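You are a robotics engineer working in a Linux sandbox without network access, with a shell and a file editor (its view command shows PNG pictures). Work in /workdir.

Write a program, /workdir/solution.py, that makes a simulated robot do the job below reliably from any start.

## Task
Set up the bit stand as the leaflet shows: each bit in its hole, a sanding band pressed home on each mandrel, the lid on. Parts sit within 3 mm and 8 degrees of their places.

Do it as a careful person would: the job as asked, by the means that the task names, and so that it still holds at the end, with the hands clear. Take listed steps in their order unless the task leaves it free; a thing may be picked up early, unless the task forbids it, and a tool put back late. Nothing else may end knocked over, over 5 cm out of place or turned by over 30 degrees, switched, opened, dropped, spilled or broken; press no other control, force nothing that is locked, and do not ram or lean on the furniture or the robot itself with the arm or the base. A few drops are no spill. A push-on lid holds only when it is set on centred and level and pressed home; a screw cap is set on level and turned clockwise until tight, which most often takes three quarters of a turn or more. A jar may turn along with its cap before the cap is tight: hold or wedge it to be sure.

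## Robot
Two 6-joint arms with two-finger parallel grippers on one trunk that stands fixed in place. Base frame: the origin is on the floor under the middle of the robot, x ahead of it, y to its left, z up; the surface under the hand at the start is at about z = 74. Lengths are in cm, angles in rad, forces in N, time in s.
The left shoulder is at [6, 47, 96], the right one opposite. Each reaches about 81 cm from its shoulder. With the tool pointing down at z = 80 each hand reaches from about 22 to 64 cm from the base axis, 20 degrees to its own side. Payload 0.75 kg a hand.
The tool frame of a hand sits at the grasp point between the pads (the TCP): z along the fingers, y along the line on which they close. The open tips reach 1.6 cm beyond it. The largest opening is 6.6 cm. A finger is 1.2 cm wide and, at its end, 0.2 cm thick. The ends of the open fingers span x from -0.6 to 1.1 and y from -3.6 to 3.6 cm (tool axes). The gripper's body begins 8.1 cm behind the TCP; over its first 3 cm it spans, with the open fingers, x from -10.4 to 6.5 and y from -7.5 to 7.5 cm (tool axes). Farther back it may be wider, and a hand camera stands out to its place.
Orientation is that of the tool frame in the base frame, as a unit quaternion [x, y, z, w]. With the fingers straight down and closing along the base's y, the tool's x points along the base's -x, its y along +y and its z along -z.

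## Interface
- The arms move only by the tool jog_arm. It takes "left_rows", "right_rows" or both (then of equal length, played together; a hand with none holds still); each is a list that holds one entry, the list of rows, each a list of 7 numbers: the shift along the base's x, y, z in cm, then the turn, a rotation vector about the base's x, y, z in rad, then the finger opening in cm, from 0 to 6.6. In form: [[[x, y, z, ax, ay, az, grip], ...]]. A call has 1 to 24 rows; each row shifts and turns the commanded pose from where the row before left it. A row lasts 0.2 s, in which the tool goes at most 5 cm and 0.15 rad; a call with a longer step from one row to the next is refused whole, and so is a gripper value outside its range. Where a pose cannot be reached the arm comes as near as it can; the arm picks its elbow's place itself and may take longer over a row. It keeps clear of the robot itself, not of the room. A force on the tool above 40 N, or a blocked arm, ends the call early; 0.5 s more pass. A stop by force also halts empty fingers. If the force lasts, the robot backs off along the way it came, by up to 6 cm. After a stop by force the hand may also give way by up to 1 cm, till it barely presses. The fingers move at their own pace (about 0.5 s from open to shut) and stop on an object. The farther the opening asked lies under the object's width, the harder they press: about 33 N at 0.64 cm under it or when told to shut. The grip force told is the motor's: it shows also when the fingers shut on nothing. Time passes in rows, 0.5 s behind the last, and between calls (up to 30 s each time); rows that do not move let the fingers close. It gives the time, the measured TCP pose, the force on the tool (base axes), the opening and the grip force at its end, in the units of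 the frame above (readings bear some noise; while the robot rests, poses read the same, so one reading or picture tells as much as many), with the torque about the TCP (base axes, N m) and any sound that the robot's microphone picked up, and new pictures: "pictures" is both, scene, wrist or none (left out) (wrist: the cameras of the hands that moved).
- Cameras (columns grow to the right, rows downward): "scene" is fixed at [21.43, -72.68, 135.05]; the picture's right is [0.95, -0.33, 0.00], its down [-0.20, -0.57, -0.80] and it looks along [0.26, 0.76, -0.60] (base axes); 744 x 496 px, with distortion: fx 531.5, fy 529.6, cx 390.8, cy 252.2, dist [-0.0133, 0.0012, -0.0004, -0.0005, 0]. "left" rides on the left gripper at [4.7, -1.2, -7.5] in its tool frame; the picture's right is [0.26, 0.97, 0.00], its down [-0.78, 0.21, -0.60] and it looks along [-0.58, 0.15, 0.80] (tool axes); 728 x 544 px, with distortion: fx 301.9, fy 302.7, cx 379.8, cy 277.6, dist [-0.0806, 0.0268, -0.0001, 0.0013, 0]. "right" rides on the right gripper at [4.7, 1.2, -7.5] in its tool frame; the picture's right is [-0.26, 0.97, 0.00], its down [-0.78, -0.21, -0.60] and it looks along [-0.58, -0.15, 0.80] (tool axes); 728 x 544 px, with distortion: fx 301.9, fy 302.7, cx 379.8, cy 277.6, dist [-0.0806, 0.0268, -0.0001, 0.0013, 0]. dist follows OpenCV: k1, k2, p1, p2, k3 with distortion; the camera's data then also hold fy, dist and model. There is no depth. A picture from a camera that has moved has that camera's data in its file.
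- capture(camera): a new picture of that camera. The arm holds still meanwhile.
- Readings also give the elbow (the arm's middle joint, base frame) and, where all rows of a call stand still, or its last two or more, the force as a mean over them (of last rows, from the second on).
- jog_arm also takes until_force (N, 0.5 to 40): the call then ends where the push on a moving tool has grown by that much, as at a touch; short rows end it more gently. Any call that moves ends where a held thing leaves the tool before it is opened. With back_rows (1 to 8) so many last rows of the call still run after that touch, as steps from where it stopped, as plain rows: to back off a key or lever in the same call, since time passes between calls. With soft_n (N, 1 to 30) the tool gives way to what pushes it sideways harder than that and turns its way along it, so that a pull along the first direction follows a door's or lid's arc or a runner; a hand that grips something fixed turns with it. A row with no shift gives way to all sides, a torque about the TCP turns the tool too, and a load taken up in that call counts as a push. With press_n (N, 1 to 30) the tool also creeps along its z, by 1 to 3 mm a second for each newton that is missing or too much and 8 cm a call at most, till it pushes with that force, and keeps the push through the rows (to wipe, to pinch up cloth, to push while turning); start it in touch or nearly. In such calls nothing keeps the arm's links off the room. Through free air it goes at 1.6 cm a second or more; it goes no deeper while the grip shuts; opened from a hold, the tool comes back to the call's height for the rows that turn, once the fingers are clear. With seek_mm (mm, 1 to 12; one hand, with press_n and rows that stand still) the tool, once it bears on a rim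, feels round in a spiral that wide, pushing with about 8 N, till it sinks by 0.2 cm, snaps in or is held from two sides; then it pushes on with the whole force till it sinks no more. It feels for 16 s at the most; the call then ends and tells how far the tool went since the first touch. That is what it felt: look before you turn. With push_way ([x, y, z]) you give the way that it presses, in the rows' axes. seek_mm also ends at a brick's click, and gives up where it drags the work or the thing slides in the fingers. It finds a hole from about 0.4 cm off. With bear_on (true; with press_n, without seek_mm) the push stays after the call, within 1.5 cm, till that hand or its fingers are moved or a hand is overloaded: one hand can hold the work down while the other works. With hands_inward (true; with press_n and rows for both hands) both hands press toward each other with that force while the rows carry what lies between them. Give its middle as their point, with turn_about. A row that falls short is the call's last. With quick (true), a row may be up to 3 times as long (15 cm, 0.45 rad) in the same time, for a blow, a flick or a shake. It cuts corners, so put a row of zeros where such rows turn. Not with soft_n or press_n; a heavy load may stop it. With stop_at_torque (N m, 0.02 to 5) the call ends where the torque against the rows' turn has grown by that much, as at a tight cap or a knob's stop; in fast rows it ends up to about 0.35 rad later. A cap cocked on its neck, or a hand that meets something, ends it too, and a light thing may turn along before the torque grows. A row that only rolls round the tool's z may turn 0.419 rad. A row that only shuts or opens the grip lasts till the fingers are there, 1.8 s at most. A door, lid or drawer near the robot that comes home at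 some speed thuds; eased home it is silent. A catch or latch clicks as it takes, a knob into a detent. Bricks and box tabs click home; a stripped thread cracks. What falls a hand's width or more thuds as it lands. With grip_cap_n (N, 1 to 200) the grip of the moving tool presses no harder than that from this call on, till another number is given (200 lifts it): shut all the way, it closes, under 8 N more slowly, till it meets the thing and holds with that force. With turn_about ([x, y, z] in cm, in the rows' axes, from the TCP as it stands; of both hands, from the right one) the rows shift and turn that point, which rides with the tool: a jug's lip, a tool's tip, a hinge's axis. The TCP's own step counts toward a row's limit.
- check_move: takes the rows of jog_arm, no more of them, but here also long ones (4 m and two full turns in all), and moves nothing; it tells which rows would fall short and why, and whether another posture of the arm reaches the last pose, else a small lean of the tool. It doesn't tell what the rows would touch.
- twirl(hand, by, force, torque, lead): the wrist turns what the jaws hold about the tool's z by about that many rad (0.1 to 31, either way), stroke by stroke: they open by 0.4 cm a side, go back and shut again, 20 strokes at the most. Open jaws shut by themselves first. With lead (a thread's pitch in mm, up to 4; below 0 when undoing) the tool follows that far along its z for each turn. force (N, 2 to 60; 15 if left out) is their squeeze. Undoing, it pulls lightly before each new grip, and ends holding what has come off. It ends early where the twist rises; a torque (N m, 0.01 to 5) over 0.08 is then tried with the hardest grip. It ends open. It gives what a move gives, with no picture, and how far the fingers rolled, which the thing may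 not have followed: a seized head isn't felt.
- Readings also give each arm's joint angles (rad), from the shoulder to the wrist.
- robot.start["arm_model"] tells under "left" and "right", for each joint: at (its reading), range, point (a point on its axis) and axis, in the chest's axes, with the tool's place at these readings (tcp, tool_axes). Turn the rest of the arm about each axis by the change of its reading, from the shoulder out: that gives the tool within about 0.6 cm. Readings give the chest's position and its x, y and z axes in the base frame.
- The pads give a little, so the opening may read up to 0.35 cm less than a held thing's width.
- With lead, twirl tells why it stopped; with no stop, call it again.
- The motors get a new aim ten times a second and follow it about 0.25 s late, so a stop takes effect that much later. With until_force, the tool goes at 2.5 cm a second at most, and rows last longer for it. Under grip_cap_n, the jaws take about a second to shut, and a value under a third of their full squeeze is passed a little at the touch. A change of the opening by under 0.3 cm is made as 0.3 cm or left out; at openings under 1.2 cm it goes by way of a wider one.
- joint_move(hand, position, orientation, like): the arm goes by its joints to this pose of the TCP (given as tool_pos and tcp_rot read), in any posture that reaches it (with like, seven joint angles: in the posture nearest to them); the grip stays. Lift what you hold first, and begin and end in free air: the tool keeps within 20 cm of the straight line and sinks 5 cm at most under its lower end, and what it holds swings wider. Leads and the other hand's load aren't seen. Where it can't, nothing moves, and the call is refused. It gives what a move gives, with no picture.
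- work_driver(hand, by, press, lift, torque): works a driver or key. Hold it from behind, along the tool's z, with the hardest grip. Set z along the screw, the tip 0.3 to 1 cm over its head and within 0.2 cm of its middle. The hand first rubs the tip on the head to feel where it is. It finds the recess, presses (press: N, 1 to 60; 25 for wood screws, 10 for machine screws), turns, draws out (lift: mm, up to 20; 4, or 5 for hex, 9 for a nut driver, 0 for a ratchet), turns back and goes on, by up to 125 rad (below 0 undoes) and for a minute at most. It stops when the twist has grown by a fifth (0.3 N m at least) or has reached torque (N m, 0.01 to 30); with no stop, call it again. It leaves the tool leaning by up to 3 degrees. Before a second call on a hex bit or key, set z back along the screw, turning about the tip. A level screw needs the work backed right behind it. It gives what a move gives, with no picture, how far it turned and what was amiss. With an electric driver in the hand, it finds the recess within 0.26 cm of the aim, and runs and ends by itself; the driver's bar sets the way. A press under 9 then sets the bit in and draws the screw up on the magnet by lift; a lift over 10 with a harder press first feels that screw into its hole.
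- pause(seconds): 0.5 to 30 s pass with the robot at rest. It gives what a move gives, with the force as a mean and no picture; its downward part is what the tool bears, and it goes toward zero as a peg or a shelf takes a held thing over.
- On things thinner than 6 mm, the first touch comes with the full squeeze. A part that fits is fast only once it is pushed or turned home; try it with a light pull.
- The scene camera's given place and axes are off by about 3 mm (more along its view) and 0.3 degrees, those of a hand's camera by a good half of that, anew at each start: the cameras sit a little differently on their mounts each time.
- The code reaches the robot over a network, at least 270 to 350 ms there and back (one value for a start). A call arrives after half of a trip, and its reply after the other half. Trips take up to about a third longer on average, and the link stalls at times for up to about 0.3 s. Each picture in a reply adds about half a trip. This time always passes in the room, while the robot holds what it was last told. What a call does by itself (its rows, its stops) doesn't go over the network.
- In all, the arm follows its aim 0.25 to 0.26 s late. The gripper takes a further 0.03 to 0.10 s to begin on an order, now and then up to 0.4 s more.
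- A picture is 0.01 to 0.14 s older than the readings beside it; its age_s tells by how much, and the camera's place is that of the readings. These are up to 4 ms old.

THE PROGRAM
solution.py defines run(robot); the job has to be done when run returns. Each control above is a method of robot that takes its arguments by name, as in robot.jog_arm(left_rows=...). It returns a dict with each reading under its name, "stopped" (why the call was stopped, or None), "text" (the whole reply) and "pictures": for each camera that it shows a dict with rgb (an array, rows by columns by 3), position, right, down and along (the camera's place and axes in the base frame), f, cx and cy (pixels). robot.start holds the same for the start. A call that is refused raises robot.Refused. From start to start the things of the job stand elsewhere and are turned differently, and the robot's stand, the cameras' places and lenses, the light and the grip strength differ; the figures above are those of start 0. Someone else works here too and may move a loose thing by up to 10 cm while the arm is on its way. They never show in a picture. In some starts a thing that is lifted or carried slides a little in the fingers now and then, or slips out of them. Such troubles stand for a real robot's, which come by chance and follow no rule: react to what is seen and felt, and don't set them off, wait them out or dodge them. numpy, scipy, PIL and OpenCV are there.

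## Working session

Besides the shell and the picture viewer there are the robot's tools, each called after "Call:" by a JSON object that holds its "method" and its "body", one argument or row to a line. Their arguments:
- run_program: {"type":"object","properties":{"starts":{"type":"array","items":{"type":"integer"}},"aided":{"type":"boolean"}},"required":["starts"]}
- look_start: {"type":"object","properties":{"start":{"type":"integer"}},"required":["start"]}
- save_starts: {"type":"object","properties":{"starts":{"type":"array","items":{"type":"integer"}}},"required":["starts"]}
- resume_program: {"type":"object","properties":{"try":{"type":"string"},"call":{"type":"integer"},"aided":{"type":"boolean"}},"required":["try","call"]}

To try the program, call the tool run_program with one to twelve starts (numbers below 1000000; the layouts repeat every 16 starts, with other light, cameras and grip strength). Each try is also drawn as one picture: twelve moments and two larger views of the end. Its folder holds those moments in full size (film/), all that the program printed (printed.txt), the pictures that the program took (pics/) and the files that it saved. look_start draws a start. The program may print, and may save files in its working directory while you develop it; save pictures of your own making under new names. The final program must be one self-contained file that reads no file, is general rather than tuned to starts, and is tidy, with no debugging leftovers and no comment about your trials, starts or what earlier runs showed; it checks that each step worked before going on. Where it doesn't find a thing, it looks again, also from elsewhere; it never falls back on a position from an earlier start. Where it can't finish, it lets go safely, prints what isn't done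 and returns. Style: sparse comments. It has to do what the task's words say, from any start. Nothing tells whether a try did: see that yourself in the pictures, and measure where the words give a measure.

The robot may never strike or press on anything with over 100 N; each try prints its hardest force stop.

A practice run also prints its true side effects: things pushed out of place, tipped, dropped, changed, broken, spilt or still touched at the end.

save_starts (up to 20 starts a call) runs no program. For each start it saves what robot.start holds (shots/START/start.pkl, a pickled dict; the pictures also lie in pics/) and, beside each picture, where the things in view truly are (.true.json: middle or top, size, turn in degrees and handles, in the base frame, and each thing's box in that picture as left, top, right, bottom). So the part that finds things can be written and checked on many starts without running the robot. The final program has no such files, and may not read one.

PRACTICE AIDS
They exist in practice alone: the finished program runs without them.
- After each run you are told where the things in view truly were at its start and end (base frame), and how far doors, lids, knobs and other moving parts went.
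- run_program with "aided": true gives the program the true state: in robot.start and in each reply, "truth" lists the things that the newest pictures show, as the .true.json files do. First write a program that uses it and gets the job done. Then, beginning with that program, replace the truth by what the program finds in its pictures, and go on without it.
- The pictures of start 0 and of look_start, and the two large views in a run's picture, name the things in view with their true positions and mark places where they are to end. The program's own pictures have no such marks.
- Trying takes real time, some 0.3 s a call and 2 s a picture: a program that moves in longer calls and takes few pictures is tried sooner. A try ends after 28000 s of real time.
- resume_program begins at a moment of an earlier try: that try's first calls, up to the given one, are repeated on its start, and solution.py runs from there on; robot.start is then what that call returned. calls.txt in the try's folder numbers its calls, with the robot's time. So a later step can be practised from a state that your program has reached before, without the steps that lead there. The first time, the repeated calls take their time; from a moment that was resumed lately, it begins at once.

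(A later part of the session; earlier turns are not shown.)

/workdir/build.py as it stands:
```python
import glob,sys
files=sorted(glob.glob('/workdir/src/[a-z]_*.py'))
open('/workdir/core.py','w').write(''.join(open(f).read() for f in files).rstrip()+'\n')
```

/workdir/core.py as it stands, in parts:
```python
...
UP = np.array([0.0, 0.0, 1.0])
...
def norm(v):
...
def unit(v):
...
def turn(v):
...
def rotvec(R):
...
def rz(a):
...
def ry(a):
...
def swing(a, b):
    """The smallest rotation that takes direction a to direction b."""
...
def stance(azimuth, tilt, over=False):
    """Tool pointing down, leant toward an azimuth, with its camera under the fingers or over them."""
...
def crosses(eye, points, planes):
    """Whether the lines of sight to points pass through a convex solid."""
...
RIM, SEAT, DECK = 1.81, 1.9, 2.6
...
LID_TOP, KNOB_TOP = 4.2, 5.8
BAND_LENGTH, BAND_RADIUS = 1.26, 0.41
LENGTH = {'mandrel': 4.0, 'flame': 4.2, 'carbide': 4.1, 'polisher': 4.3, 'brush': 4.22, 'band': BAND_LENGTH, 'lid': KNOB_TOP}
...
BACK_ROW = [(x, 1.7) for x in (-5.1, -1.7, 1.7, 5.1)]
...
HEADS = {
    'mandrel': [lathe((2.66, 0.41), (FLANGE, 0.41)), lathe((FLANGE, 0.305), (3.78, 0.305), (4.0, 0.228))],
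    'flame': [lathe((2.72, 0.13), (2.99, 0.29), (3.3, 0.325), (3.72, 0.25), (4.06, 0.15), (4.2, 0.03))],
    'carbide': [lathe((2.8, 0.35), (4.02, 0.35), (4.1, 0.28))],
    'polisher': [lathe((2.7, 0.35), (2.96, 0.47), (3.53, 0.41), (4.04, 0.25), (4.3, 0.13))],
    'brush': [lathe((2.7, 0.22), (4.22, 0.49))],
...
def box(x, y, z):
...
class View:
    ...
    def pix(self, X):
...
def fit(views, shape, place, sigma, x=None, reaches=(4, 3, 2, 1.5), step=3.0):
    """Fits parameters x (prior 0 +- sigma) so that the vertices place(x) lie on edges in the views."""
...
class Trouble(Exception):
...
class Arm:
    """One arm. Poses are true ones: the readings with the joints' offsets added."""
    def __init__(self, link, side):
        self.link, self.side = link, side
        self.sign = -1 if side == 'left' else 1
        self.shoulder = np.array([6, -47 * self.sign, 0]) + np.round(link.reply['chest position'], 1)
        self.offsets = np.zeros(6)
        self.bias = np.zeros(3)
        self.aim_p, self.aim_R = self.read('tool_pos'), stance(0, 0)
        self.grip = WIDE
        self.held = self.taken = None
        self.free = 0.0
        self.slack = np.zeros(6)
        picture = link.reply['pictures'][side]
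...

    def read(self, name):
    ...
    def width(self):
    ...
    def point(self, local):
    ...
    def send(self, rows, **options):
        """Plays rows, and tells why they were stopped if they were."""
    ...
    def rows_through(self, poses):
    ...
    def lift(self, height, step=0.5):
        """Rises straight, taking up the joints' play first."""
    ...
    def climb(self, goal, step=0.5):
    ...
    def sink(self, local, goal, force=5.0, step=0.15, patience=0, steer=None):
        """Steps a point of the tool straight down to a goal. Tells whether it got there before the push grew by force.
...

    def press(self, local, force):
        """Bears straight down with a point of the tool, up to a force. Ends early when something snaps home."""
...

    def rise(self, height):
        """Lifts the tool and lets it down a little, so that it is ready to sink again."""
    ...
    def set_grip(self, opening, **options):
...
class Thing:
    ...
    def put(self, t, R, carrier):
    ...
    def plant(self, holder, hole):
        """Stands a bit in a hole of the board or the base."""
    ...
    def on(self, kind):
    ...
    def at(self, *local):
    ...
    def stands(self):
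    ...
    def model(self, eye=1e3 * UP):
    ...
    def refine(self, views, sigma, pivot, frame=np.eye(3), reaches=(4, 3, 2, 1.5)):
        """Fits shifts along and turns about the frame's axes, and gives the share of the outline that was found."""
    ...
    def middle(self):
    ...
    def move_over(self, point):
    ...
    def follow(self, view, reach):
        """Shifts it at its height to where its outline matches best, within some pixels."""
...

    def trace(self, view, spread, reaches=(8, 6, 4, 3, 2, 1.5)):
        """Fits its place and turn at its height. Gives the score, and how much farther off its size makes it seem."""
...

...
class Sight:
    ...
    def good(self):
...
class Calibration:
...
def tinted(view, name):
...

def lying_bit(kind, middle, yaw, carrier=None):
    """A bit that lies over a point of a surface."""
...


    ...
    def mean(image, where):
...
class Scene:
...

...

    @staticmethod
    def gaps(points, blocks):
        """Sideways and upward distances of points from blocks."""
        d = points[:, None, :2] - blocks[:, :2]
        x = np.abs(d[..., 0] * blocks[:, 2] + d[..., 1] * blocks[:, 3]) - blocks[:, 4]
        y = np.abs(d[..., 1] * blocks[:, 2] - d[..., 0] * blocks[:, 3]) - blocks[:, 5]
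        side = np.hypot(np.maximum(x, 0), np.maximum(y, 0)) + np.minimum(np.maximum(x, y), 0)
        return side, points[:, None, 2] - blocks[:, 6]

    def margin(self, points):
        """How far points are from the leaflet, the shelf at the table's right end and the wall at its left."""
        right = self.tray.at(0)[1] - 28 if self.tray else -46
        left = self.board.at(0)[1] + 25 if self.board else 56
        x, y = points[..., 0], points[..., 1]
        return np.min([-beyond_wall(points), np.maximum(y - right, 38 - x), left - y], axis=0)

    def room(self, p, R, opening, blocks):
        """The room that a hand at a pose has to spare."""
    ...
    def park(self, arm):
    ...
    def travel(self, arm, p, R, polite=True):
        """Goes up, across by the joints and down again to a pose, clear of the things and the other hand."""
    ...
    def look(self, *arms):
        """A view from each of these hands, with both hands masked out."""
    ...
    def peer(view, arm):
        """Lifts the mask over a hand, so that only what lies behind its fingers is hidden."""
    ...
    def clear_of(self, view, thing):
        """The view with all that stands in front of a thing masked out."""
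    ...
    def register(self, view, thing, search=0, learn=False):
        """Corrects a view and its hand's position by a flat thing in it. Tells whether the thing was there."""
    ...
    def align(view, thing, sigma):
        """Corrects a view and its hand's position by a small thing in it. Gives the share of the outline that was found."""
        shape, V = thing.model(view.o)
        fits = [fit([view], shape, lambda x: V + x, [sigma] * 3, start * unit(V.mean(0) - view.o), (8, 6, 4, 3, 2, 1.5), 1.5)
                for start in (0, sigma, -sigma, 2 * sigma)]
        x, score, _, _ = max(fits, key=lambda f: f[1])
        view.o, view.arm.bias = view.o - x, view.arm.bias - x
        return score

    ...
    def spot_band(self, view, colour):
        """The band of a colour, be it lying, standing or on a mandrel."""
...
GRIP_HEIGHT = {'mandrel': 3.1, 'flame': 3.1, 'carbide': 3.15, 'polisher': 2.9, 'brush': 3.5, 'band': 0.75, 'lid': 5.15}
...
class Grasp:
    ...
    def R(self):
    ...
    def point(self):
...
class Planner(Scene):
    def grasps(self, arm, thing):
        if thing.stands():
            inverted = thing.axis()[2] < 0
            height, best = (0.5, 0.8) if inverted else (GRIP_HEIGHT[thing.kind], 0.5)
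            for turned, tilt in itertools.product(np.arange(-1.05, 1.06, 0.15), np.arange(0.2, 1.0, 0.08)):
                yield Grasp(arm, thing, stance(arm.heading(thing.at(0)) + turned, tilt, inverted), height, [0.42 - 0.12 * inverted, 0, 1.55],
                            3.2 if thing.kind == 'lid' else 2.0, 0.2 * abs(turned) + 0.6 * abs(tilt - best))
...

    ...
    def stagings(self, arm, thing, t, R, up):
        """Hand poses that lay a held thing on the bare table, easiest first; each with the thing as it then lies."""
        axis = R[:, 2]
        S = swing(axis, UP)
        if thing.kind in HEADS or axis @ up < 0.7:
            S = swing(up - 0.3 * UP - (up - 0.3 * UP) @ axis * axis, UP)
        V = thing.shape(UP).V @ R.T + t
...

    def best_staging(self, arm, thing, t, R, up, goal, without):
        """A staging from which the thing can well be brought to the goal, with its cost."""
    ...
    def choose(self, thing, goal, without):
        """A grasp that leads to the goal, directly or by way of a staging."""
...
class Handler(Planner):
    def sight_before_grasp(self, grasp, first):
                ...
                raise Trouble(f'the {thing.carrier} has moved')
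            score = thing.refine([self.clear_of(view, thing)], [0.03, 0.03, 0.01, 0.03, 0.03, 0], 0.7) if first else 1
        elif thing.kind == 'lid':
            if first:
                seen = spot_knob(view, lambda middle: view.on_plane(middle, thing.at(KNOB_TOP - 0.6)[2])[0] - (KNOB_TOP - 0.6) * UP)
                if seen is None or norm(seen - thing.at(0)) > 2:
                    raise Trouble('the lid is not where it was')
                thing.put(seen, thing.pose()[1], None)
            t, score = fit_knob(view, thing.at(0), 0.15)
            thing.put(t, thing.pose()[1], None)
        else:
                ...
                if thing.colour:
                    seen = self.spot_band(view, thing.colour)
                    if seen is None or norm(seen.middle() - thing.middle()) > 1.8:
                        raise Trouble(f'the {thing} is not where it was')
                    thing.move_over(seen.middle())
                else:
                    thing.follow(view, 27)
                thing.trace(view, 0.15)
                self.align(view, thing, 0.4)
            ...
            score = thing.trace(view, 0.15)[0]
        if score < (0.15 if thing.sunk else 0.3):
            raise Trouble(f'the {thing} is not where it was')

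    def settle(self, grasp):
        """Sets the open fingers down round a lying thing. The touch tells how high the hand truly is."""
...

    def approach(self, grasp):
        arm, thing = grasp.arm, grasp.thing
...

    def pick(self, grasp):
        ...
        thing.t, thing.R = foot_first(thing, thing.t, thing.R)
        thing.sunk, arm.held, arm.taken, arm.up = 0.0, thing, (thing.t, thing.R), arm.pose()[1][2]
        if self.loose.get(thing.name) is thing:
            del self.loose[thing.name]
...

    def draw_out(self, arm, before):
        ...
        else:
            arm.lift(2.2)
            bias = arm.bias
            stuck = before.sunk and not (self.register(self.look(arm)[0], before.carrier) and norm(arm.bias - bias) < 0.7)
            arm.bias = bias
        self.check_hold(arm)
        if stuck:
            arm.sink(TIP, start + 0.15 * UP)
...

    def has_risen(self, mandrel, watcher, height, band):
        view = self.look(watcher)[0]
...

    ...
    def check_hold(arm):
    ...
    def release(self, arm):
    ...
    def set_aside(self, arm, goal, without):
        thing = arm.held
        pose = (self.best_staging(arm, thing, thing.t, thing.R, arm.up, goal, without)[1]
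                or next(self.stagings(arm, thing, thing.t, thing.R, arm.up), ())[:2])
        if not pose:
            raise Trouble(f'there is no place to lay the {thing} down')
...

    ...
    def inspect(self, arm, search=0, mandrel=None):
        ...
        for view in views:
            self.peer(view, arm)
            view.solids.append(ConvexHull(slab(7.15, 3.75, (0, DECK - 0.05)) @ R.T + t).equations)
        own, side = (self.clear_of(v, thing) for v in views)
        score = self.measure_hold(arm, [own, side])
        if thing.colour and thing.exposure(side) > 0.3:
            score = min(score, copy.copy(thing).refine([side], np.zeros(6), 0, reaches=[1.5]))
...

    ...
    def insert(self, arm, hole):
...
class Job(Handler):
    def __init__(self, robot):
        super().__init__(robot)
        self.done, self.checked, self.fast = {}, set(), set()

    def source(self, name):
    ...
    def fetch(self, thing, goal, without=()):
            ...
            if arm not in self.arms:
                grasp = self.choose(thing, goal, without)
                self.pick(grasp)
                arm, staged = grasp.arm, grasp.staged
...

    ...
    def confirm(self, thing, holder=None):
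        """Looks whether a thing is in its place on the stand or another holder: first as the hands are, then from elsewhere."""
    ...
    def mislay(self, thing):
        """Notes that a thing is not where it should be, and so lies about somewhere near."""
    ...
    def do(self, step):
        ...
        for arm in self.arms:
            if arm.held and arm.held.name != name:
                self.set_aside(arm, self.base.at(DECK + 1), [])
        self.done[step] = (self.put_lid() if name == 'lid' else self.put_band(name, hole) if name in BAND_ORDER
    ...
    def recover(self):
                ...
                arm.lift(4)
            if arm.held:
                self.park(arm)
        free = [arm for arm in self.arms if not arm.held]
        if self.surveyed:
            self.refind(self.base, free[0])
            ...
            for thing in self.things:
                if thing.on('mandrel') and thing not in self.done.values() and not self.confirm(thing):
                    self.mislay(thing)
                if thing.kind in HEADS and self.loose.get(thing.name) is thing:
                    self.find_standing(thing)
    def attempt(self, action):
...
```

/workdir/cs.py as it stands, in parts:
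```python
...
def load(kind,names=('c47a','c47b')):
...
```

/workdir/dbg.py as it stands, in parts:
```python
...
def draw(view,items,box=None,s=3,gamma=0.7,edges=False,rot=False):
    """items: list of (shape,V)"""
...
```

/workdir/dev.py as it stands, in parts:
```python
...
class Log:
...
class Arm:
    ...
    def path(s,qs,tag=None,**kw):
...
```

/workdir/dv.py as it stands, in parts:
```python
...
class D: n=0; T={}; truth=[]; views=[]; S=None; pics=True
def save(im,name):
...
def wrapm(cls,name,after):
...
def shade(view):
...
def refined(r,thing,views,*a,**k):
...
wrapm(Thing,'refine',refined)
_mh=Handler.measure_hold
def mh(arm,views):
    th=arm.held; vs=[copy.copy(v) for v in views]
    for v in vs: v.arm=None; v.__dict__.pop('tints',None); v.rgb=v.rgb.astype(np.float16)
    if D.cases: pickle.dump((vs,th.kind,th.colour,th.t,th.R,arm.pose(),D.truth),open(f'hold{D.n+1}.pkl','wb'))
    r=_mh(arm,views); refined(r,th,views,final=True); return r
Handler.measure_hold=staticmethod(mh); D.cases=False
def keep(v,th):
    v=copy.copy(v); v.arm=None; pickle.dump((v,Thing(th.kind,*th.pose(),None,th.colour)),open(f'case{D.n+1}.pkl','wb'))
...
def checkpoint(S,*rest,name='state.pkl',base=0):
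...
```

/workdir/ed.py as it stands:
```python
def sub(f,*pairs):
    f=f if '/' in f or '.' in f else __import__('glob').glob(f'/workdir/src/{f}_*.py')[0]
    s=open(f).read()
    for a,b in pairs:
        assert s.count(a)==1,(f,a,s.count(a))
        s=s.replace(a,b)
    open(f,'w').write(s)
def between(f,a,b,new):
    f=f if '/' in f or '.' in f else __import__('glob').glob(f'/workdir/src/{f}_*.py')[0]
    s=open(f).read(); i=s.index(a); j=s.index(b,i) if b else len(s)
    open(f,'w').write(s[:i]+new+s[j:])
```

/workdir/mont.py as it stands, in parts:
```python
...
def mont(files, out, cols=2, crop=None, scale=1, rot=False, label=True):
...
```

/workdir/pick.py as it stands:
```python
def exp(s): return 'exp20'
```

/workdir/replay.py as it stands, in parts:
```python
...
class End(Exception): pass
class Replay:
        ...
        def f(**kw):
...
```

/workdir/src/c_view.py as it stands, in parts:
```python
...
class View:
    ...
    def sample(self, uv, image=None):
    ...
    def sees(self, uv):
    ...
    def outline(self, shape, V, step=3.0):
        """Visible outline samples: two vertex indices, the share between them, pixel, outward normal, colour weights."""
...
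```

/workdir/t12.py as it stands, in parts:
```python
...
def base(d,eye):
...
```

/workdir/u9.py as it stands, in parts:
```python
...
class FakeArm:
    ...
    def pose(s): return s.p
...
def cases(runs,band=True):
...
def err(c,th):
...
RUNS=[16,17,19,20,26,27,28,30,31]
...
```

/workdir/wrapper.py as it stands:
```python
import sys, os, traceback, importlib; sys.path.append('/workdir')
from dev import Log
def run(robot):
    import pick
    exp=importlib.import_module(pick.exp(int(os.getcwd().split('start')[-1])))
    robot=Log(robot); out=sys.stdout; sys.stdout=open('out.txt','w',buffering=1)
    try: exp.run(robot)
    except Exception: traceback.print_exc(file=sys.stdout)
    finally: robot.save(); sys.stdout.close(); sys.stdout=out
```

```bash
cd /workdir; cat > e9.py <<'E'
from ed import *
sub('f',('''def lying_bit(kind''','''def colour_match(view, band, middles, axes):
    """How well a band would cover its colour in a view, for each of some middles and axes near its own."""
    s = np.linspace(-1.4, 1.4, 36)
    points = band.middle() + box(s, s, [0]) @ swing(UP, band.middle() - view.o).T
    uv, rays = view.pix(points), unit(points - view.o)
    colour = view.sample(uv, np.float32(tinted(view, band.colour))) > 0.5
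    known = view.sees(uv) & (colour | ~np.any([crosses(view.o, points + rays, planes) for planes in view.solids], 0))
    eyes, rays, colour = view.o - middles, rays[known], colour[known]
    height, slope = (eyes * axes).sum(1)[:, None], axes @ rays.T + 1e-9
    a, b, c = np.maximum(1 - slope ** 2, 1e-9), eyes @ rays.T - height * slope, norm(eyes)[:, None] ** 2 - height ** 2
    ends = np.sort([(end * BAND_LENGTH / 2 - height) / slope for end in (-1, 1)], 0)
    nearest, *rims = (a * t * t + 2 * b * t + c for t in (np.clip(-b / a, *ends), *ends))
    hit = (nearest < BAND_RADIUS ** 2) & (np.maximum(*rims) > BAND_BORE ** 2)
    return (hit & colour).sum(1) / ((hit | colour).sum(1) + 20)


def lying_bit(kind'''))
sub('b',('BAND_LENGTH, BAND_RADIUS = 1.26, 0.41','BAND_LENGTH, BAND_RADIUS, BAND_BORE = 1.26, 0.41, 0.32'))
sub('h',('''    @staticmethod
    def measure_hold(arm, views):''','''    @staticmethod
    def measure_band(arm, views):
        """Finds by its colour how a held band has slid and turned between the fingers, then fits its outline."""
        band, (t, R), (p, S) = arm.held, arm.taken, arm.pose()
        slides = box(np.linspace(-0.6, 0.4, 11), [0], np.linspace(-0.6, 0.6, 9))
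        middles, best = t + R[:, 2] * BAND_LENGTH / 2 + slides, []
        band.t, band.R = t, R
        for angle in np.linspace(-0.7, 0.7, 15):
            axes = np.tile(S @ ry(angle) @ R[:, 2], (len(slides), 1))
            merit = sum(colour_match(view, band, p + middles @ S.T, axes) for view in views) - 0.1 * norm(slides)
            best.append((merit.max() - 0.3 * abs(angle), middles[merit.argmax()], ry(angle) @ R))
        _, middle, band.R = max(best, key=lambda b: b[0])
        band.t = middle - band.R[:, 2] * BAND_LENGTH / 2
        return band.refine(views, [0.12, 0.03, 0.12, 0.03, 0.06, 0.03], BAND_LENGTH / 2, S, (4, 3, 2, 1.5, 1.5))

    @staticmethod
    def measure_hold(arm, views):'''))
E
python e9.py; python build.py
cat > u10.py <<'E'
from u9 import *
out=[];ims=[];t0=time.time()
for c in cases(RUNS):
    a=FakeArm(c); th=a.held; th.t,th.R=c['after']; e0=err(c,th)
    s=Handler.measure_band(a,c['views']); e=err(c,th); out.append(np.r_[e0,e,c['score'],s])
    if s<.75 or norm(e[:3])>.17 or abs(e[3])>3:
        print(c['run'][-2:],c['n'],c['colour'],'%.2f %.2f'%(c['score'],s),e0,e)
        ims.append(np.hstack([dbg.draw(v,[th.model(v.o)],40,2,rot=True) for v in c['views']]))
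o=np.array(out); good=(norm(o[:,:3])<.2)&(abs(o[:,3])<4)
print(len(o),time.time()-t0,'old good',good.sum(),np.sqrt(np.nanmean(o[good]**2,0)),'all',np.sqrt(np.nanmean(o**2,0)))
if ims: mont(ims[:24],'v/a.png',4)
E
python u10.py
```

```text
16 107 yellow 0.69 0.60 [  0.06   0.27   0.08 -15.2 ] [ 0.08  0.16 -0.   10.11]
16 113 yellow 0.66 0.63 [  0.03   0.2    0.01 -21.7 ] [ 0.02  0.06 -0.02  6.74]
17 37 brown 0.76 0.66 [-0.01 -0.04  0.15 -1.47] [ 0.03 -0.01  0.01 -0.2 ]
20 122 pink 0.87 0.90 [-0.   -0.06 -0.03  3.6 ] [-0.08 -0.    0.04  5.14]
20 124 pink 0.95 0.95 [-0.07 -0.07  0.06 -1.89] [-0.05 -0.07  0.04 -3.92]
30 146 pink 0.60 0.73 [ -0.05  -0.29   0.17 -13.14] [-0.02 -0.01  0.03 -0.02]
193 66.23027920722961 old good 118 [0.06 0.04 0.05 0.94 0.06 0.04 0.05 1.   0.93 0.93] all [ 0.06  0.16  0.08 10.24  0.05  0.04  0.04  1.22  0.85  0.94]
```

View /workdir/v/a.png

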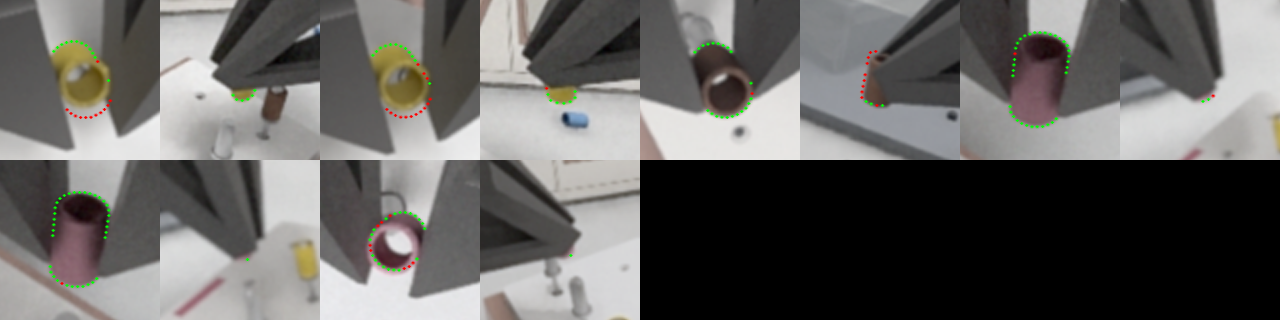

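```bash
cd /workdir; python - <<'E'
from ed import *
sub('h',('np.linspace(-0.6, 0.4, 11)','np.linspace(-0.8, 0.4, 13)'))
E
python build.py; cat > u11.py <<'E'
from u9 import *
out=[]
for c in cases(RUNS+[25],False):
    a=FakeArm(c); th=a.held; th.t,th.R=c['after']; e=err(c,th); t0,R0=c['taken']; g=GRIP_HEIGHT[th.kind]
    foot=e[:2]; out.append(np.r_[e,th.t+th.R[:,2]*g-t0-R0[:,2]*g,rotvec(th.R@R0.T),c['score']])
    if c['score']<.6 or norm(e[:3])>.2 or abs(e[3])>3: print(c['run'][-2:],c['n'],c['kind'],out[-1])
o=np.array(out); print(len(o)); print(np.nanmean(o,0)); print(np.nanstd(o,0)); print(np.nanmin(o,0)); print(np.nanmax(o,0))
E
python u11.py
```

```text
16 14 mandrel [ 0.14  0.1  -0.01  3.35  0.04  0.01 -0.08  0.01 -0.07  0.    0.8 ]
16 16 mandrel [-0.18  0.18  0.29  2.88  0.09 -0.06 -0.04  0.01 -0.06 -0.01  0.75]
16 16 mandrel [-0.15  0.22  0.28  1.73  0.08 -0.06 -0.03  0.   -0.08 -0.02  0.79]
30 200 brush [ 0.25 -0.12 -0.21  0.34 -0.05  0.01  0.12  0.01  0.07  0.    0.79]
242
[-0.   -0.    0.01  0.43  0.01 -0.   -0.07  0.   -0.01 -0.    0.83]
[0.05 0.05 0.05 0.89 0.09 0.01 0.1  0.02 0.03 0.02 0.05]
[-0.18 -0.15 -0.21 -2.63 -0.32 -0.06 -0.27 -0.06 -0.12 -0.08  0.69]
[0.25 0.22 0.29 3.35 0.37 0.06 0.43 0.05 0.1  0.05 0.95]
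```

```bash
cd /workdir; mkdir -p old; cp cores/core052.py old/core.py; cat > u12.py <<'E'
import sys; sys.path.insert(0,'/workdir/old')
import pickle,copy,io,contextlib,os
from replay import *
import dv
from dv import *
D.pics=False
run=sys.argv[1]; at=int(sys.argv[2])
def stop(S,*a):
    if len(S.link.robot.log)>=at: checkpoint(S,name=f'/workdir/runs/{run}/state{at}.pkl'); print('saved at',len(S.link.robot.log)-1,file=sys.stderr); raise End('done')
for name in ('leave','do'):
    def mk(f):
        def g(S,*a): stop(S); return f(S,*a)
        return g
    setattr(Job,name,mk(getattr(Job,name)))
with contextlib.redirect_stdout(io.StringIO()):
    r=Log(Replay(run)); os.makedirs('/workdir/runs/zz_'+run,exist_ok=True); os.chdir('/workdir/runs/zz_'+run)
    try: core.run(r)
    except End as e: print(e,file=sys.stderr)
os.system('rm -r /workdir/runs/zz_'+run)
E
OMP_NUM_THREADS=1 python u12.py 052_start16 2908 & OMP_NUM_THREADS=1 python u12.py 052_start25 121; wait
cat > u13.py <<'E'
from dv import *
S,c=pickle.load(open('runs/052_start16/state2908.pkl','rb'))
arm=S.right; th=arm.held; print(th,th.t,th.R[:,2],arm.up,arm.taken)
print(len(list(S.stagings(arm,th,th.t,th.R,arm.up))), len(list(S.stagings(arm,th,*arm.taken,arm.up))))
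E
python u13.py
```

```text
yellow band [-0.45 -0.12  1.88] [ 0.45  0.1  -0.89] [-0.65  0.   -0.76] (array([0.01, 0.  , 1.79]), array([[ 0.65, -0.  ,  0.76],
       [-0.  , -1.  , -0.  ],
       [ 0.76,  0.  , -0.65]]))
0 249saved at 120
done
saved at 2912
done
```

```bash
cd /workdir; cat > e9.py <<'E'
from ed import *
sub('d',('''    def press(self, local, force):''','''    def centre(self, local, goal):
        """Nudges a point of the tool along the fingers' closing line until it is level with a goal."""
        for _ in range(10):
            line = self.pose()[1][:, 1]
            miss = (goal - self.point(local)) @ line
            if abs(miss) < 0.07 or self.shift(np.clip(0.8 * miss, -0.15, 0.15) * line):
                break

    def rock(self, local):
        """Leans the tool a little to every side about one of its points."""
        p, R = self.aim_p, self.aim_R
        leans = [turn(0.06 * rz(a)[:, 0]) for a in np.arange(9) * np.pi / 2] + [np.eye(3)]
        self.send(self.rows_through([(p + (np.eye(3) - S) @ R @ local, S @ R) for S in leans for _ in range(2)]))

    def press(self, local, force):'''),
('''        self.held = self.taken = None
''','''        self.held = self.taken = self.up = None
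        self.setbacks = 0
'''))
sub('e',('''    def trace(self, view, spread''','''    def offset(self, view, sigma):
        """How far from its place it seems to be in a view, and the share of its outline that was found there."""
        shape, V = self.model(view.o)
        fits = [fit([view], shape, lambda x: V + x, [sigma] * 3, start * unit(V.mean(0) - view.o), (8, 6, 4, 3, 2, 1.5), 1.5)
                for start in (0, sigma, -sigma, 2 * sigma)]
        return max(fits, key=lambda f: f[1])[:2]

    def trace(self, view, spread'''))
between('g','''        shape, V = thing.model(view.o)
        fits = [fit([view], shape, lambda x: V + x''','''        view.o, view.arm.bias = view.o - x''','''        x, score = thing.offset(view, sigma)
''')
sub('h',('''            score = thing.refine([self.clear_of(view, thing)], [0.03, 0.03, 0.01, 0.03, 0.03, 0], 0.7) if first else 1
''','''            self.peer(view, arm)
            thing.plant(thing.carrier, thing.hole)
            shift, score = thing.offset(self.clear_of(view, thing), 0.1)
            thing.put(thing.at(0) + shift, thing.pose()[1], thing.carrier)
'''),
('''                    seen = self.spot_band(view, thing.colour)
                    if seen is None or norm(seen.middle() - thing.middle()) > 1.8:
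                        raise Trouble(f'the {thing} is not where it was')
                    thing.move_over(seen.middle())
                else:
                    thing.follow(view, 27)
''','''XXX'''),
('''            if first:
                if thing.colour:
XXX''','''            if first:
                seen = thing.colour and self.spot_band(view, thing.colour)
                if seen and norm(seen.middle() - thing.middle()) < 1.8:
                    thing.move_over(seen.middle())
                else:
                    thing.follow(view, 27)
'''),
('''        if score < (0.15 if thing.sunk else 0.3):''','''        if score < (0.5 if thing.colour and not thing.stands() else 0.3):'''),
('''        if thing.stands():
            arm.sink(grasp.on_tool, grasp.point(), step=0.25)
        else:
            self.settle(grasp)
''','''        if thing.stands():
            self.straddle(grasp)
        else:
            self.settle(grasp)
'''),
('''    def approach(self, grasp):''','''    def straddle(self, grasp):
        """Lowers the open fingers round a standing thing. One that stands in a hole must not be pushed aside as they shut."""
        arm, thing = grasp.arm, grasp.thing
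        for k in range(4):
            arm.sink(grasp.on_tool, grasp.point(), step=0.2)
            if thing.sunk:
                self.sight_before_grasp(grasp, False)
            arm.centre(grasp.on_tool, grasp.point())
            if norm(grasp.point() - arm.point(grasp.on_tool)) < 0.22 + 0.04 * k:
                return
            arm.rise(1.4)
        raise Trouble(f'the fingers do not get round the {thing}')

    def approach(self, grasp):'''),
('''        thing.sunk, arm.held, arm.taken, arm.up = 0.0, thing, (thing.t, thing.R), arm.pose()[1][2]
''','''        thing.sunk, arm.held, arm.taken, arm.up, arm.setbacks = 0.0, thing, (thing.t, thing.R), arm.pose()[1][2], 0
'''),
('''        else:
            arm.lift(2.2)
            bias = arm.bias
            stuck = before.sunk and not (self.register(self.look(arm)[0], before.carrier) and norm(arm.bias - bias) < 0.7)
            arm.bias = bias
''','''        else:
            arm.lift(*(0.8, 0.35) if before.sunk else (2.2,))
            stuck = before.sunk and not all(self.work_loose(arm, before.carrier, start + h * UP) for h in (0.8, 2.2))
'''),
('''    def has_risen(''','''    def work_loose(self, arm, holder, goal):
        """Draws a bit up to a goal, and rocks it while its holder hangs on. Tells whether the holder stayed down."""
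        bias = arm.bias
        for k in range(4):
            if k:
                arm.rock(arm.held.t + arm.held.R[:, 2])
            arm.climb(goal)
            down = self.register(self.look(arm)[0], holder, 24 * (k > 0)) and bias[2] - arm.bias[2] < 0.35
            arm.bias = bias
            self.check_hold(arm)
            if down:
                return True
        return False

    def has_risen('''),
('''        S = swing(axis, UP)
        if thing.kind in HEADS or axis @ up < 0.7:
''','''        S = swing(axis, UP)
        if up is not None and (thing.kind in HEADS or axis @ up < 0.7):
'''),
('''"""Hand poses that lay a held thing on the bare table, easiest first; each with the thing as it then lies."""''',
 '''"""Hand poses that lay a held thing on the bare table, easiest first; each with the thing as it then lies.
        up is the tool's direction that was up when it took the thing. Without it, the thing is stood on its foot."""'''),
('''        pose = (self.best_staging(arm, thing, thing.t, thing.R, arm.up, goal, without)[1]
                or next(self.stagings(arm, thing, thing.t, thing.R, arm.up), ())[:2])
''','''        holds = (thing.t, thing.R, arm.up), (*arm.taken, arm.up), (thing.t, thing.R, None)
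        pose = (self.best_staging(arm, thing, *holds[0], goal, without)[1]
                or next((staging for hold in holds for staging in self.stagings(arm, thing, *hold)), ())[:2])
'''),
('''        score = self.measure_hold(arm, [own, side])
''','''        score = (self.measure_band if thing.colour else self.measure_bit)(arm, [own, side])
'''),
('''    def measure_hold(arm, views):
        """Fits the held thing where''','''    def measure_bit(arm, views):
        """Fits a held bit where'''))
sub('i',('''            if arm.held and arm.held.name != name:
''','''            if arm.held and (arm.held.name != name or arm.setbacks > 1 + (name in HEADS)):
'''),
('''            if arm.held:
                self.park(arm)
''','''            if arm.held:
                arm.setbacks += 1
                self.park(arm)
'''),
('''                grasp = self.choose(thing, goal, without)
''','''                self.wanted = thing
                grasp = self.choose(thing, goal, without)
'''),
('''        self.done, self.checked, self.fast = {}, set(), set()
''','''        self.done, self.checked, self.fast, self.wanted = {}, set(), set(), None
'''),
('''                if thing.on('mandrel') and thing not in self.done.values() and not self.confirm(thing):
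                    self.mislay(thing)
''','''                doubtful = thing.on('mandrel') or thing.sunk and thing is self.wanted
                if doubtful and thing not in self.done.values() and not self.confirm(thing, thing.carrier if thing.sunk else None):
                    self.mislay(thing)
'''))
sub('dv.py',('''_mh=Handler.measure_hold
def mh(arm,views):
    th=arm.held; vs=[copy.copy(v) for v in views]
    for v in vs: v.arm=None; v.__dict__.pop('tints',None); v.rgb=v.rgb.astype(np.float16)
    if D.cases: pickle.dump((vs,th.kind,th.colour,th.t,th.R,arm.pose(),D.truth),open(f'hold{D.n+1}.pkl','wb'))
    r=_mh(arm,views); refined(r,th,views,final=True); return r
Handler.measure_hold=staticmethod(mh); D.cases=False
''','''def mkmh(_mh):
    def mh(arm,views):
        r=_mh(arm,views); refined(r,arm.held,views,final=True); return r
    return staticmethod(mh)
for _n in ('measure_hold','measure_bit','measure_band'):
    if hasattr(Handler,_n): setattr(Handler,_n,mkmh(getattr(Handler,_n)))
def offs(r,th,view,sigma):
    if not th.sunk: return
    p=copy.copy(th); p.put(th.at(0)+r[0],th.pose()[1],None); print('   offset',th,r[0]*10,'%.2f'%r[1],'#%d'%(D.n+1))
    save(dbg.draw(shade(view),[p.model(view.o)],80,2.5,rot=True),'offset')
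if hasattr(Thing,'offset'):
    wrapm(Thing,'offset',offs)
    _ce=Arm.centre
    def ce(arm,local,goal):
        n=len(arm.link.robot.log); a=(arm.point(local)-goal)@arm.pose()[1]*10; _ce(arm,local,goal); print('   centre',a,(arm.point(local)-goal)@arm.pose()[1]*10,len(arm.link.robot.log)-n)
    Arm.centre=ce
    wrapm(Arm,'rock',lambda r,arm,l:print('  ROCK',arm.width()))
'''))
E
python e9.py && python build.py; cat > exp24.py <<'E'
from dv import *
def board(): return [(t['centre'],t['yaw'],t['tilt']) for t in D.truth if 'board' in t['name'] and t['centre'][1]>0]
def run(robot):
    S=D.S=Job(robot); S.attempt(S.calibrate); S.attempt(S.survey); arm=S.left
    _reg=Scene.register
    def reg(S,view,thing,*a,**k):
        b=view.arm.bias; r=_reg(S,view,thing,*a,**k)
        if arm.held and thing.kind=='board': print('  HELDREG',r,(view.arm.bias-b)*10,board(),arm.read('contact_force'))
        return r
    Scene.register=reg
    rng=np.random.default_rng(1)
    for n,bit in enumerate([t for t in S.things if t.on('board')]):
        print('=====',bit,len(robot.log)); state={'sab':n%4!=3}
        goal=S.base.at(BACK_ROW[n%4],DECK-1.2)
        def act():
            if bit.carrier is arm: return
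            if not bit.sunk: print('  LOST'); return
            S.wanted=bit
            g=S.choose(bit,goal,())
            if state['sab']:
                state['sab']=False
                S.approach(g); d=rng.choice([-1,1])*0.42
                arm.centre(g.on_tool,g.point()+d*arm.pose()[1][:,1])
                for f in (12,12,200): arm.set_grip(0,grip_cap_n=f)
                arm.set_grip(2.0); arm.lift(4); S.look(arm); print('  SABOTAGED',d,board())
            S.pick(g); print('  PICKED',board())
        try: S.attempt(act)
        except Trouble as t: print('  GAVE UP',t)
        if arm.held:
            S.travel(arm,np.array([30,40+n,80.]),stance(0,0.2)); S.release(arm); S.things.remove(bit)
    Scene.register=_reg
E
echo "def exp(s): return 'exp24'" > pick.py; cp wrapper.py solution.py; python -c "import exp24"; cp core.py cores/core053.py
```

```text
(no output)
```

Call:
{"method": "run_program", "body": {
  "starts": [25,26,28,30],
  "aided": true
}}

```text
start 25: the program ran to its end; ended at 1103 s after 706 calls; force stops 0; side effects: none; picture: runs/053_start25/film.png
truly, at the start (base frame, cm): bit stand base middle [51.7, 1.0, 75.3], turned -164.0 degrees; ceramic flame bit middle [52.8, 24.9, 77.1], turned -92.0 degrees; carbide barrel bit middle [49.0, 32.2, 77.0], turned -92.0 degrees; silicone polisher bit middle [48.6, 21.5, 77.2], turned -92.0 degrees; nylon brush bit middle [52.8, 28.5, 77.1], turned -92.0 degrees; band mandrel middle [48.9, 28.6, 77.0], turned -92.0 degrees; band mandrel middle [48.8, 25.0, 77.0], turned -92.0 degrees; band mandrel middle [53.0, 32.1, 77.0], turned -92.0 degrees; band mandrel middle [52.7, 21.3, 77.0], turned -92.0 degrees; bit stand lid middle [53.6, -27.5, 77.7], turned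 -89.0 degrees; brown sanding band middle [60.0, -14.3, 74.4], turned 28.0 degrees; yellow sanding band middle [40.6, 16.8, 74.4], turned 99.0 degrees; pink sanding band middle [63.4, -33.1, 74.4], turned 139.0 degrees; blue sanding band middle [55.2, -8.6, 74.4], turned 145.0 degrees; bit board middle [50.8, 26.8, 75.2], turned -92.0 degrees; band board middle [50.6, -27.5, 74.6], turned -89.0 degrees
truly, at the end (base frame, cm): bit stand base middle [51.7, 1.0, 75.3], turned -164.0 degrees; silicone polisher bit middle [25.3, 39.0, 74.5], turned 110.0 degrees; band mandrel middle [39.0, 41.7, 74.4], turned -79.0 degrees; band mandrel middle [22.0, 47.7, 74.4], turned 77.0 degrees; bit stand lid middle [53.6, -27.5, 77.7], turned -89.0 degrees; brown sanding band middle [60.0, -14.3, 74.4], turned 28.0 degrees; yellow sanding band middle [40.6, 16.8, 74.4], turned 99.0 degrees; pink sanding band middle [63.4, -33.1, 74.4], turned 139.0 degrees; blue sanding band middle [55.2, -8.6, 74.4], turned 145.0 degrees; band board middle [50.6, -27.5, 74.6], turned -89.0 degrees; bit board middle [51.4, 26.7, 75.2], turned -95.0 degrees; bit stand leaflet middle [75.5, 3.7, 87.3], turned -92.0 degrees

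start 26: the program ran to its end; ended at 1044 s after 671 calls; force stops 1, the hardest at 40 N; side effects: none; picture: runs/053_start26/film.png
truly, at the start (base frame, cm): bit stand base middle [51.6, 4.3, 75.3], turned 58.0 degrees; ceramic flame bit middle [52.3, 25.6, 77.1], turned -89.0 degrees; carbide barrel bit middle [48.1, 32.7, 77.0], turned -89.0 degrees; silicone polisher bit middle [48.3, 22.0, 77.2], turned -89.0 degrees; nylon brush bit middle [52.2, 29.3, 77.1], turned -89.0 degrees; band mandrel middle [48.2, 29.1, 77.0], turned -89.0 degrees; band mandrel middle [48.3, 25.5, 77.0], turned -89.0 degrees; band mandrel middle [52.1, 32.8, 77.0], turned -89.0 degrees; band mandrel middle [52.4, 22.0, 77.0], turned -89.0 degrees; bit stand lid middle [47.1, -33.0, 77.6], turned 179.0 degrees; brown sanding band middle [42.1, -11.3, 74.4], turned 123.0 degrees; yellow sanding band middle [37.8, -18.7, 74.4], turned -124.0 degrees; pink sanding band middle [57.2, -7.3, 74.4], turned -80.0 degrees; blue sanding band middle [41.0, -2.6, 74.4], turned -77.0 degrees; bit board middle [50.3, 27.4, 75.2], turned -89.0 degrees; band board middle [52.2, -26.8, 74.6], turned -94.0 degrees
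truly, at the end (base frame, cm): bit stand base middle [51.6, 4.3, 75.3], turned 58.0 degrees; ceramic flame bit middle [27.8, 44.3, 74.2], turned -86.0 degrees; carbide barrel bit middle [28.4, 42.9, 74.3], turned 59.0 degrees; silicone polisher bit middle [21.2, 39.5, 74.5], turned 66.0 degrees; nylon brush bit middle [22.6, 45.2, 74.3], turned -87.0 degrees; band mandrel middle [24.8, 39.2, 74.4], turned 81.0 degrees; band mandrel middle [44.6, 41.1, 74.4], turned -100.0 degrees; band mandrel middle [14.4, 51.9, 74.4], turned -31.0 degrees; band mandrel middle [42.7, 45.8, 74.4], turned 19.0 degrees; bit stand lid middle [47.1, -33.0, 77.6], turned 179.0 degrees; brown sanding band middle [42.1, -11.3, 74.4], turned 123.0 degrees; yellow sanding band middle [37.8, -18.7, 74.4], turned -124.0 degrees; pink sanding band middle [57.2, -7.3, 74.4], turned -80.0 degrees; blue sanding band middle [41.0, -2.6, 74.4], turned -77.0 degrees; band board middle [52.2, -26.8, 74.6], turned -94.0 degrees; bit board middle [51.1, 27.3, 75.2], turned -89.0 degrees

start 28: the program ran to its end; ended at 1046 s after 678 calls; force stops 0; side effects: none; picture: runs/053_start28/film.png
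truly, at the start (base frame, cm): bit stand base middle [51.1, 0.0, 75.3], turned -96.0 degrees; ceramic flame bit middle [51.6, 30.1, 77.1], turned -87.0 degrees; carbide barrel bit middle [47.3, 37.1, 77.0], turned -87.0 degrees; silicone polisher bit middle [47.7, 26.3, 77.2], turned -87.0 degrees; nylon brush bit middle [51.4, 33.7, 77.1], turned -87.0 degrees; band mandrel middle [47.5, 33.5, 77.0], turned -87.0 degrees; band mandrel middle [47.6, 29.9, 77.0], turned -87.0 degrees; band mandrel middle [51.3, 37.3, 77.0], turned -87.0 degrees; band mandrel middle [51.8, 26.5, 77.0], turned -87.0 degrees; bit stand lid middle [55.5, -25.7, 77.7], turned 165.0 degrees; brown sanding band middle [59.8, -4.6, 74.4], turned -137.0 degrees; yellow sanding band middle [54.1, 14.9, 74.4], turned -15.0 degrees; pink sanding band middle [34.8, -31.0, 74.4], turned 125.0 degrees; blue sanding band middle [30.9, -37.9, 74.4], turned -155.0 degrees; bit board middle [49.5, 31.8, 75.2], turned -87.0 degrees; band board middle [51.0, -21.8, 74.6], turned -90.0 degrees
truly, at the end (base frame, cm): bit stand base middle [51.1, 0.0, 75.3], turned -96.0 degrees; carbide barrel bit middle [42.3, 42.2, 74.3], turned -91.0 degrees; band mandrel middle [37.0, 40.0, 74.4], turned -103.0 degrees; band mandrel middle [27.4, 45.9, 74.4], turned 96.0 degrees; band mandrel middle [43.2, 41.0, 74.4], turned 142.0 degrees; bit stand lid middle [55.5, -25.7, 77.7], turned 165.0 degrees; brown sanding band middle [59.8, -4.6, 74.4], turned -137.0 degrees; yellow sanding band middle [54.1, 14.9, 74.4], turned -15.0 degrees; pink sanding band middle [34.8, -31.0, 74.4], turned 125.0 degrees; blue sanding band middle [30.9, -37.9, 74.4], turned -155.0 degrees; band board middle [51.0, -21.8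, 74.6], turned -90.0 degrees; bit board middle [49.5, 31.8, 75.2], turned -88.0 degrees; bit stand leaflet middle [76.3, 1.5, 87.3], turned -93.0 degrees

start 30: the program ran to its end; ended at 1068 s after 696 calls; force stops 0; side effects: none; picture: runs/053_start30/film.png
truly, at the start (base frame, cm): bit stand base middle [48.9, 0.5, 75.3], turned 7.0 degrees; ceramic flame bit middle [51.1, 24.6, 77.1], turned -90.0 degrees; carbide barrel bit middle [47.1, 31.9, 77.0], turned -90.0 degrees; silicone polisher bit middle [47.0, 21.1, 77.2], turned -90.0 degrees; nylon brush bit middle [51.0, 28.3, 77.1], turned -90.0 degrees; band mandrel middle [47.1, 28.3, 77.0], turned -90.0 degrees; band mandrel middle [47.1, 24.7, 77.0], turned -90.0 degrees; band mandrel middle [51.1, 31.8, 77.0], turned -90.0 degrees; band mandrel middle [51.1, 21.0, 77.0], turned -90.0 degrees; bit stand lid middle [53.7, -26.8, 77.7], turned -89.0 degrees; brown sanding band middle [48.0, -10.4, 74.4], turned -33.0 degrees; yellow sanding band middle [49.9, -38.6, 74.4], turned -15.0 degrees; pink sanding band middle [39.7, -14.9, 74.4], turned 84.0 degrees; blue sanding band middle [42.1, -11.9, 74.4], turned -117.0 degrees; bit board middle [49.1, 26.4, 75.2], turned -90.0 degrees; band board middle [50.7, -26.9, 74.6], turned -89.0 degrees
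truly, at the end (base frame, cm): bit stand base middle [48.9, 0.5, 75.3], turned 7.0 degrees; band mandrel middle [26.2, 47.7, 74.4], turned -124.0 degrees; bit stand lid middle [53.7, -26.8, 77.7], turned -89.0 degrees; brown sanding band middle [48.0, -10.4, 74.4], turned -33.0 degrees; yellow sanding band middle [49.9, -38.6, 74.4], turned -15.0 degrees; pink sanding band middle [39.7, -14.9, 74.4], turned 84.0 degrees; blue sanding band middle [42.1, -11.9, 74.4], turned -117.0 degrees; band board middle [50.7, -26.9, 74.6], turned -89.0 degrees; bit board middle [49.6, 26.3, 75.2], turned -90.0 degrees
```

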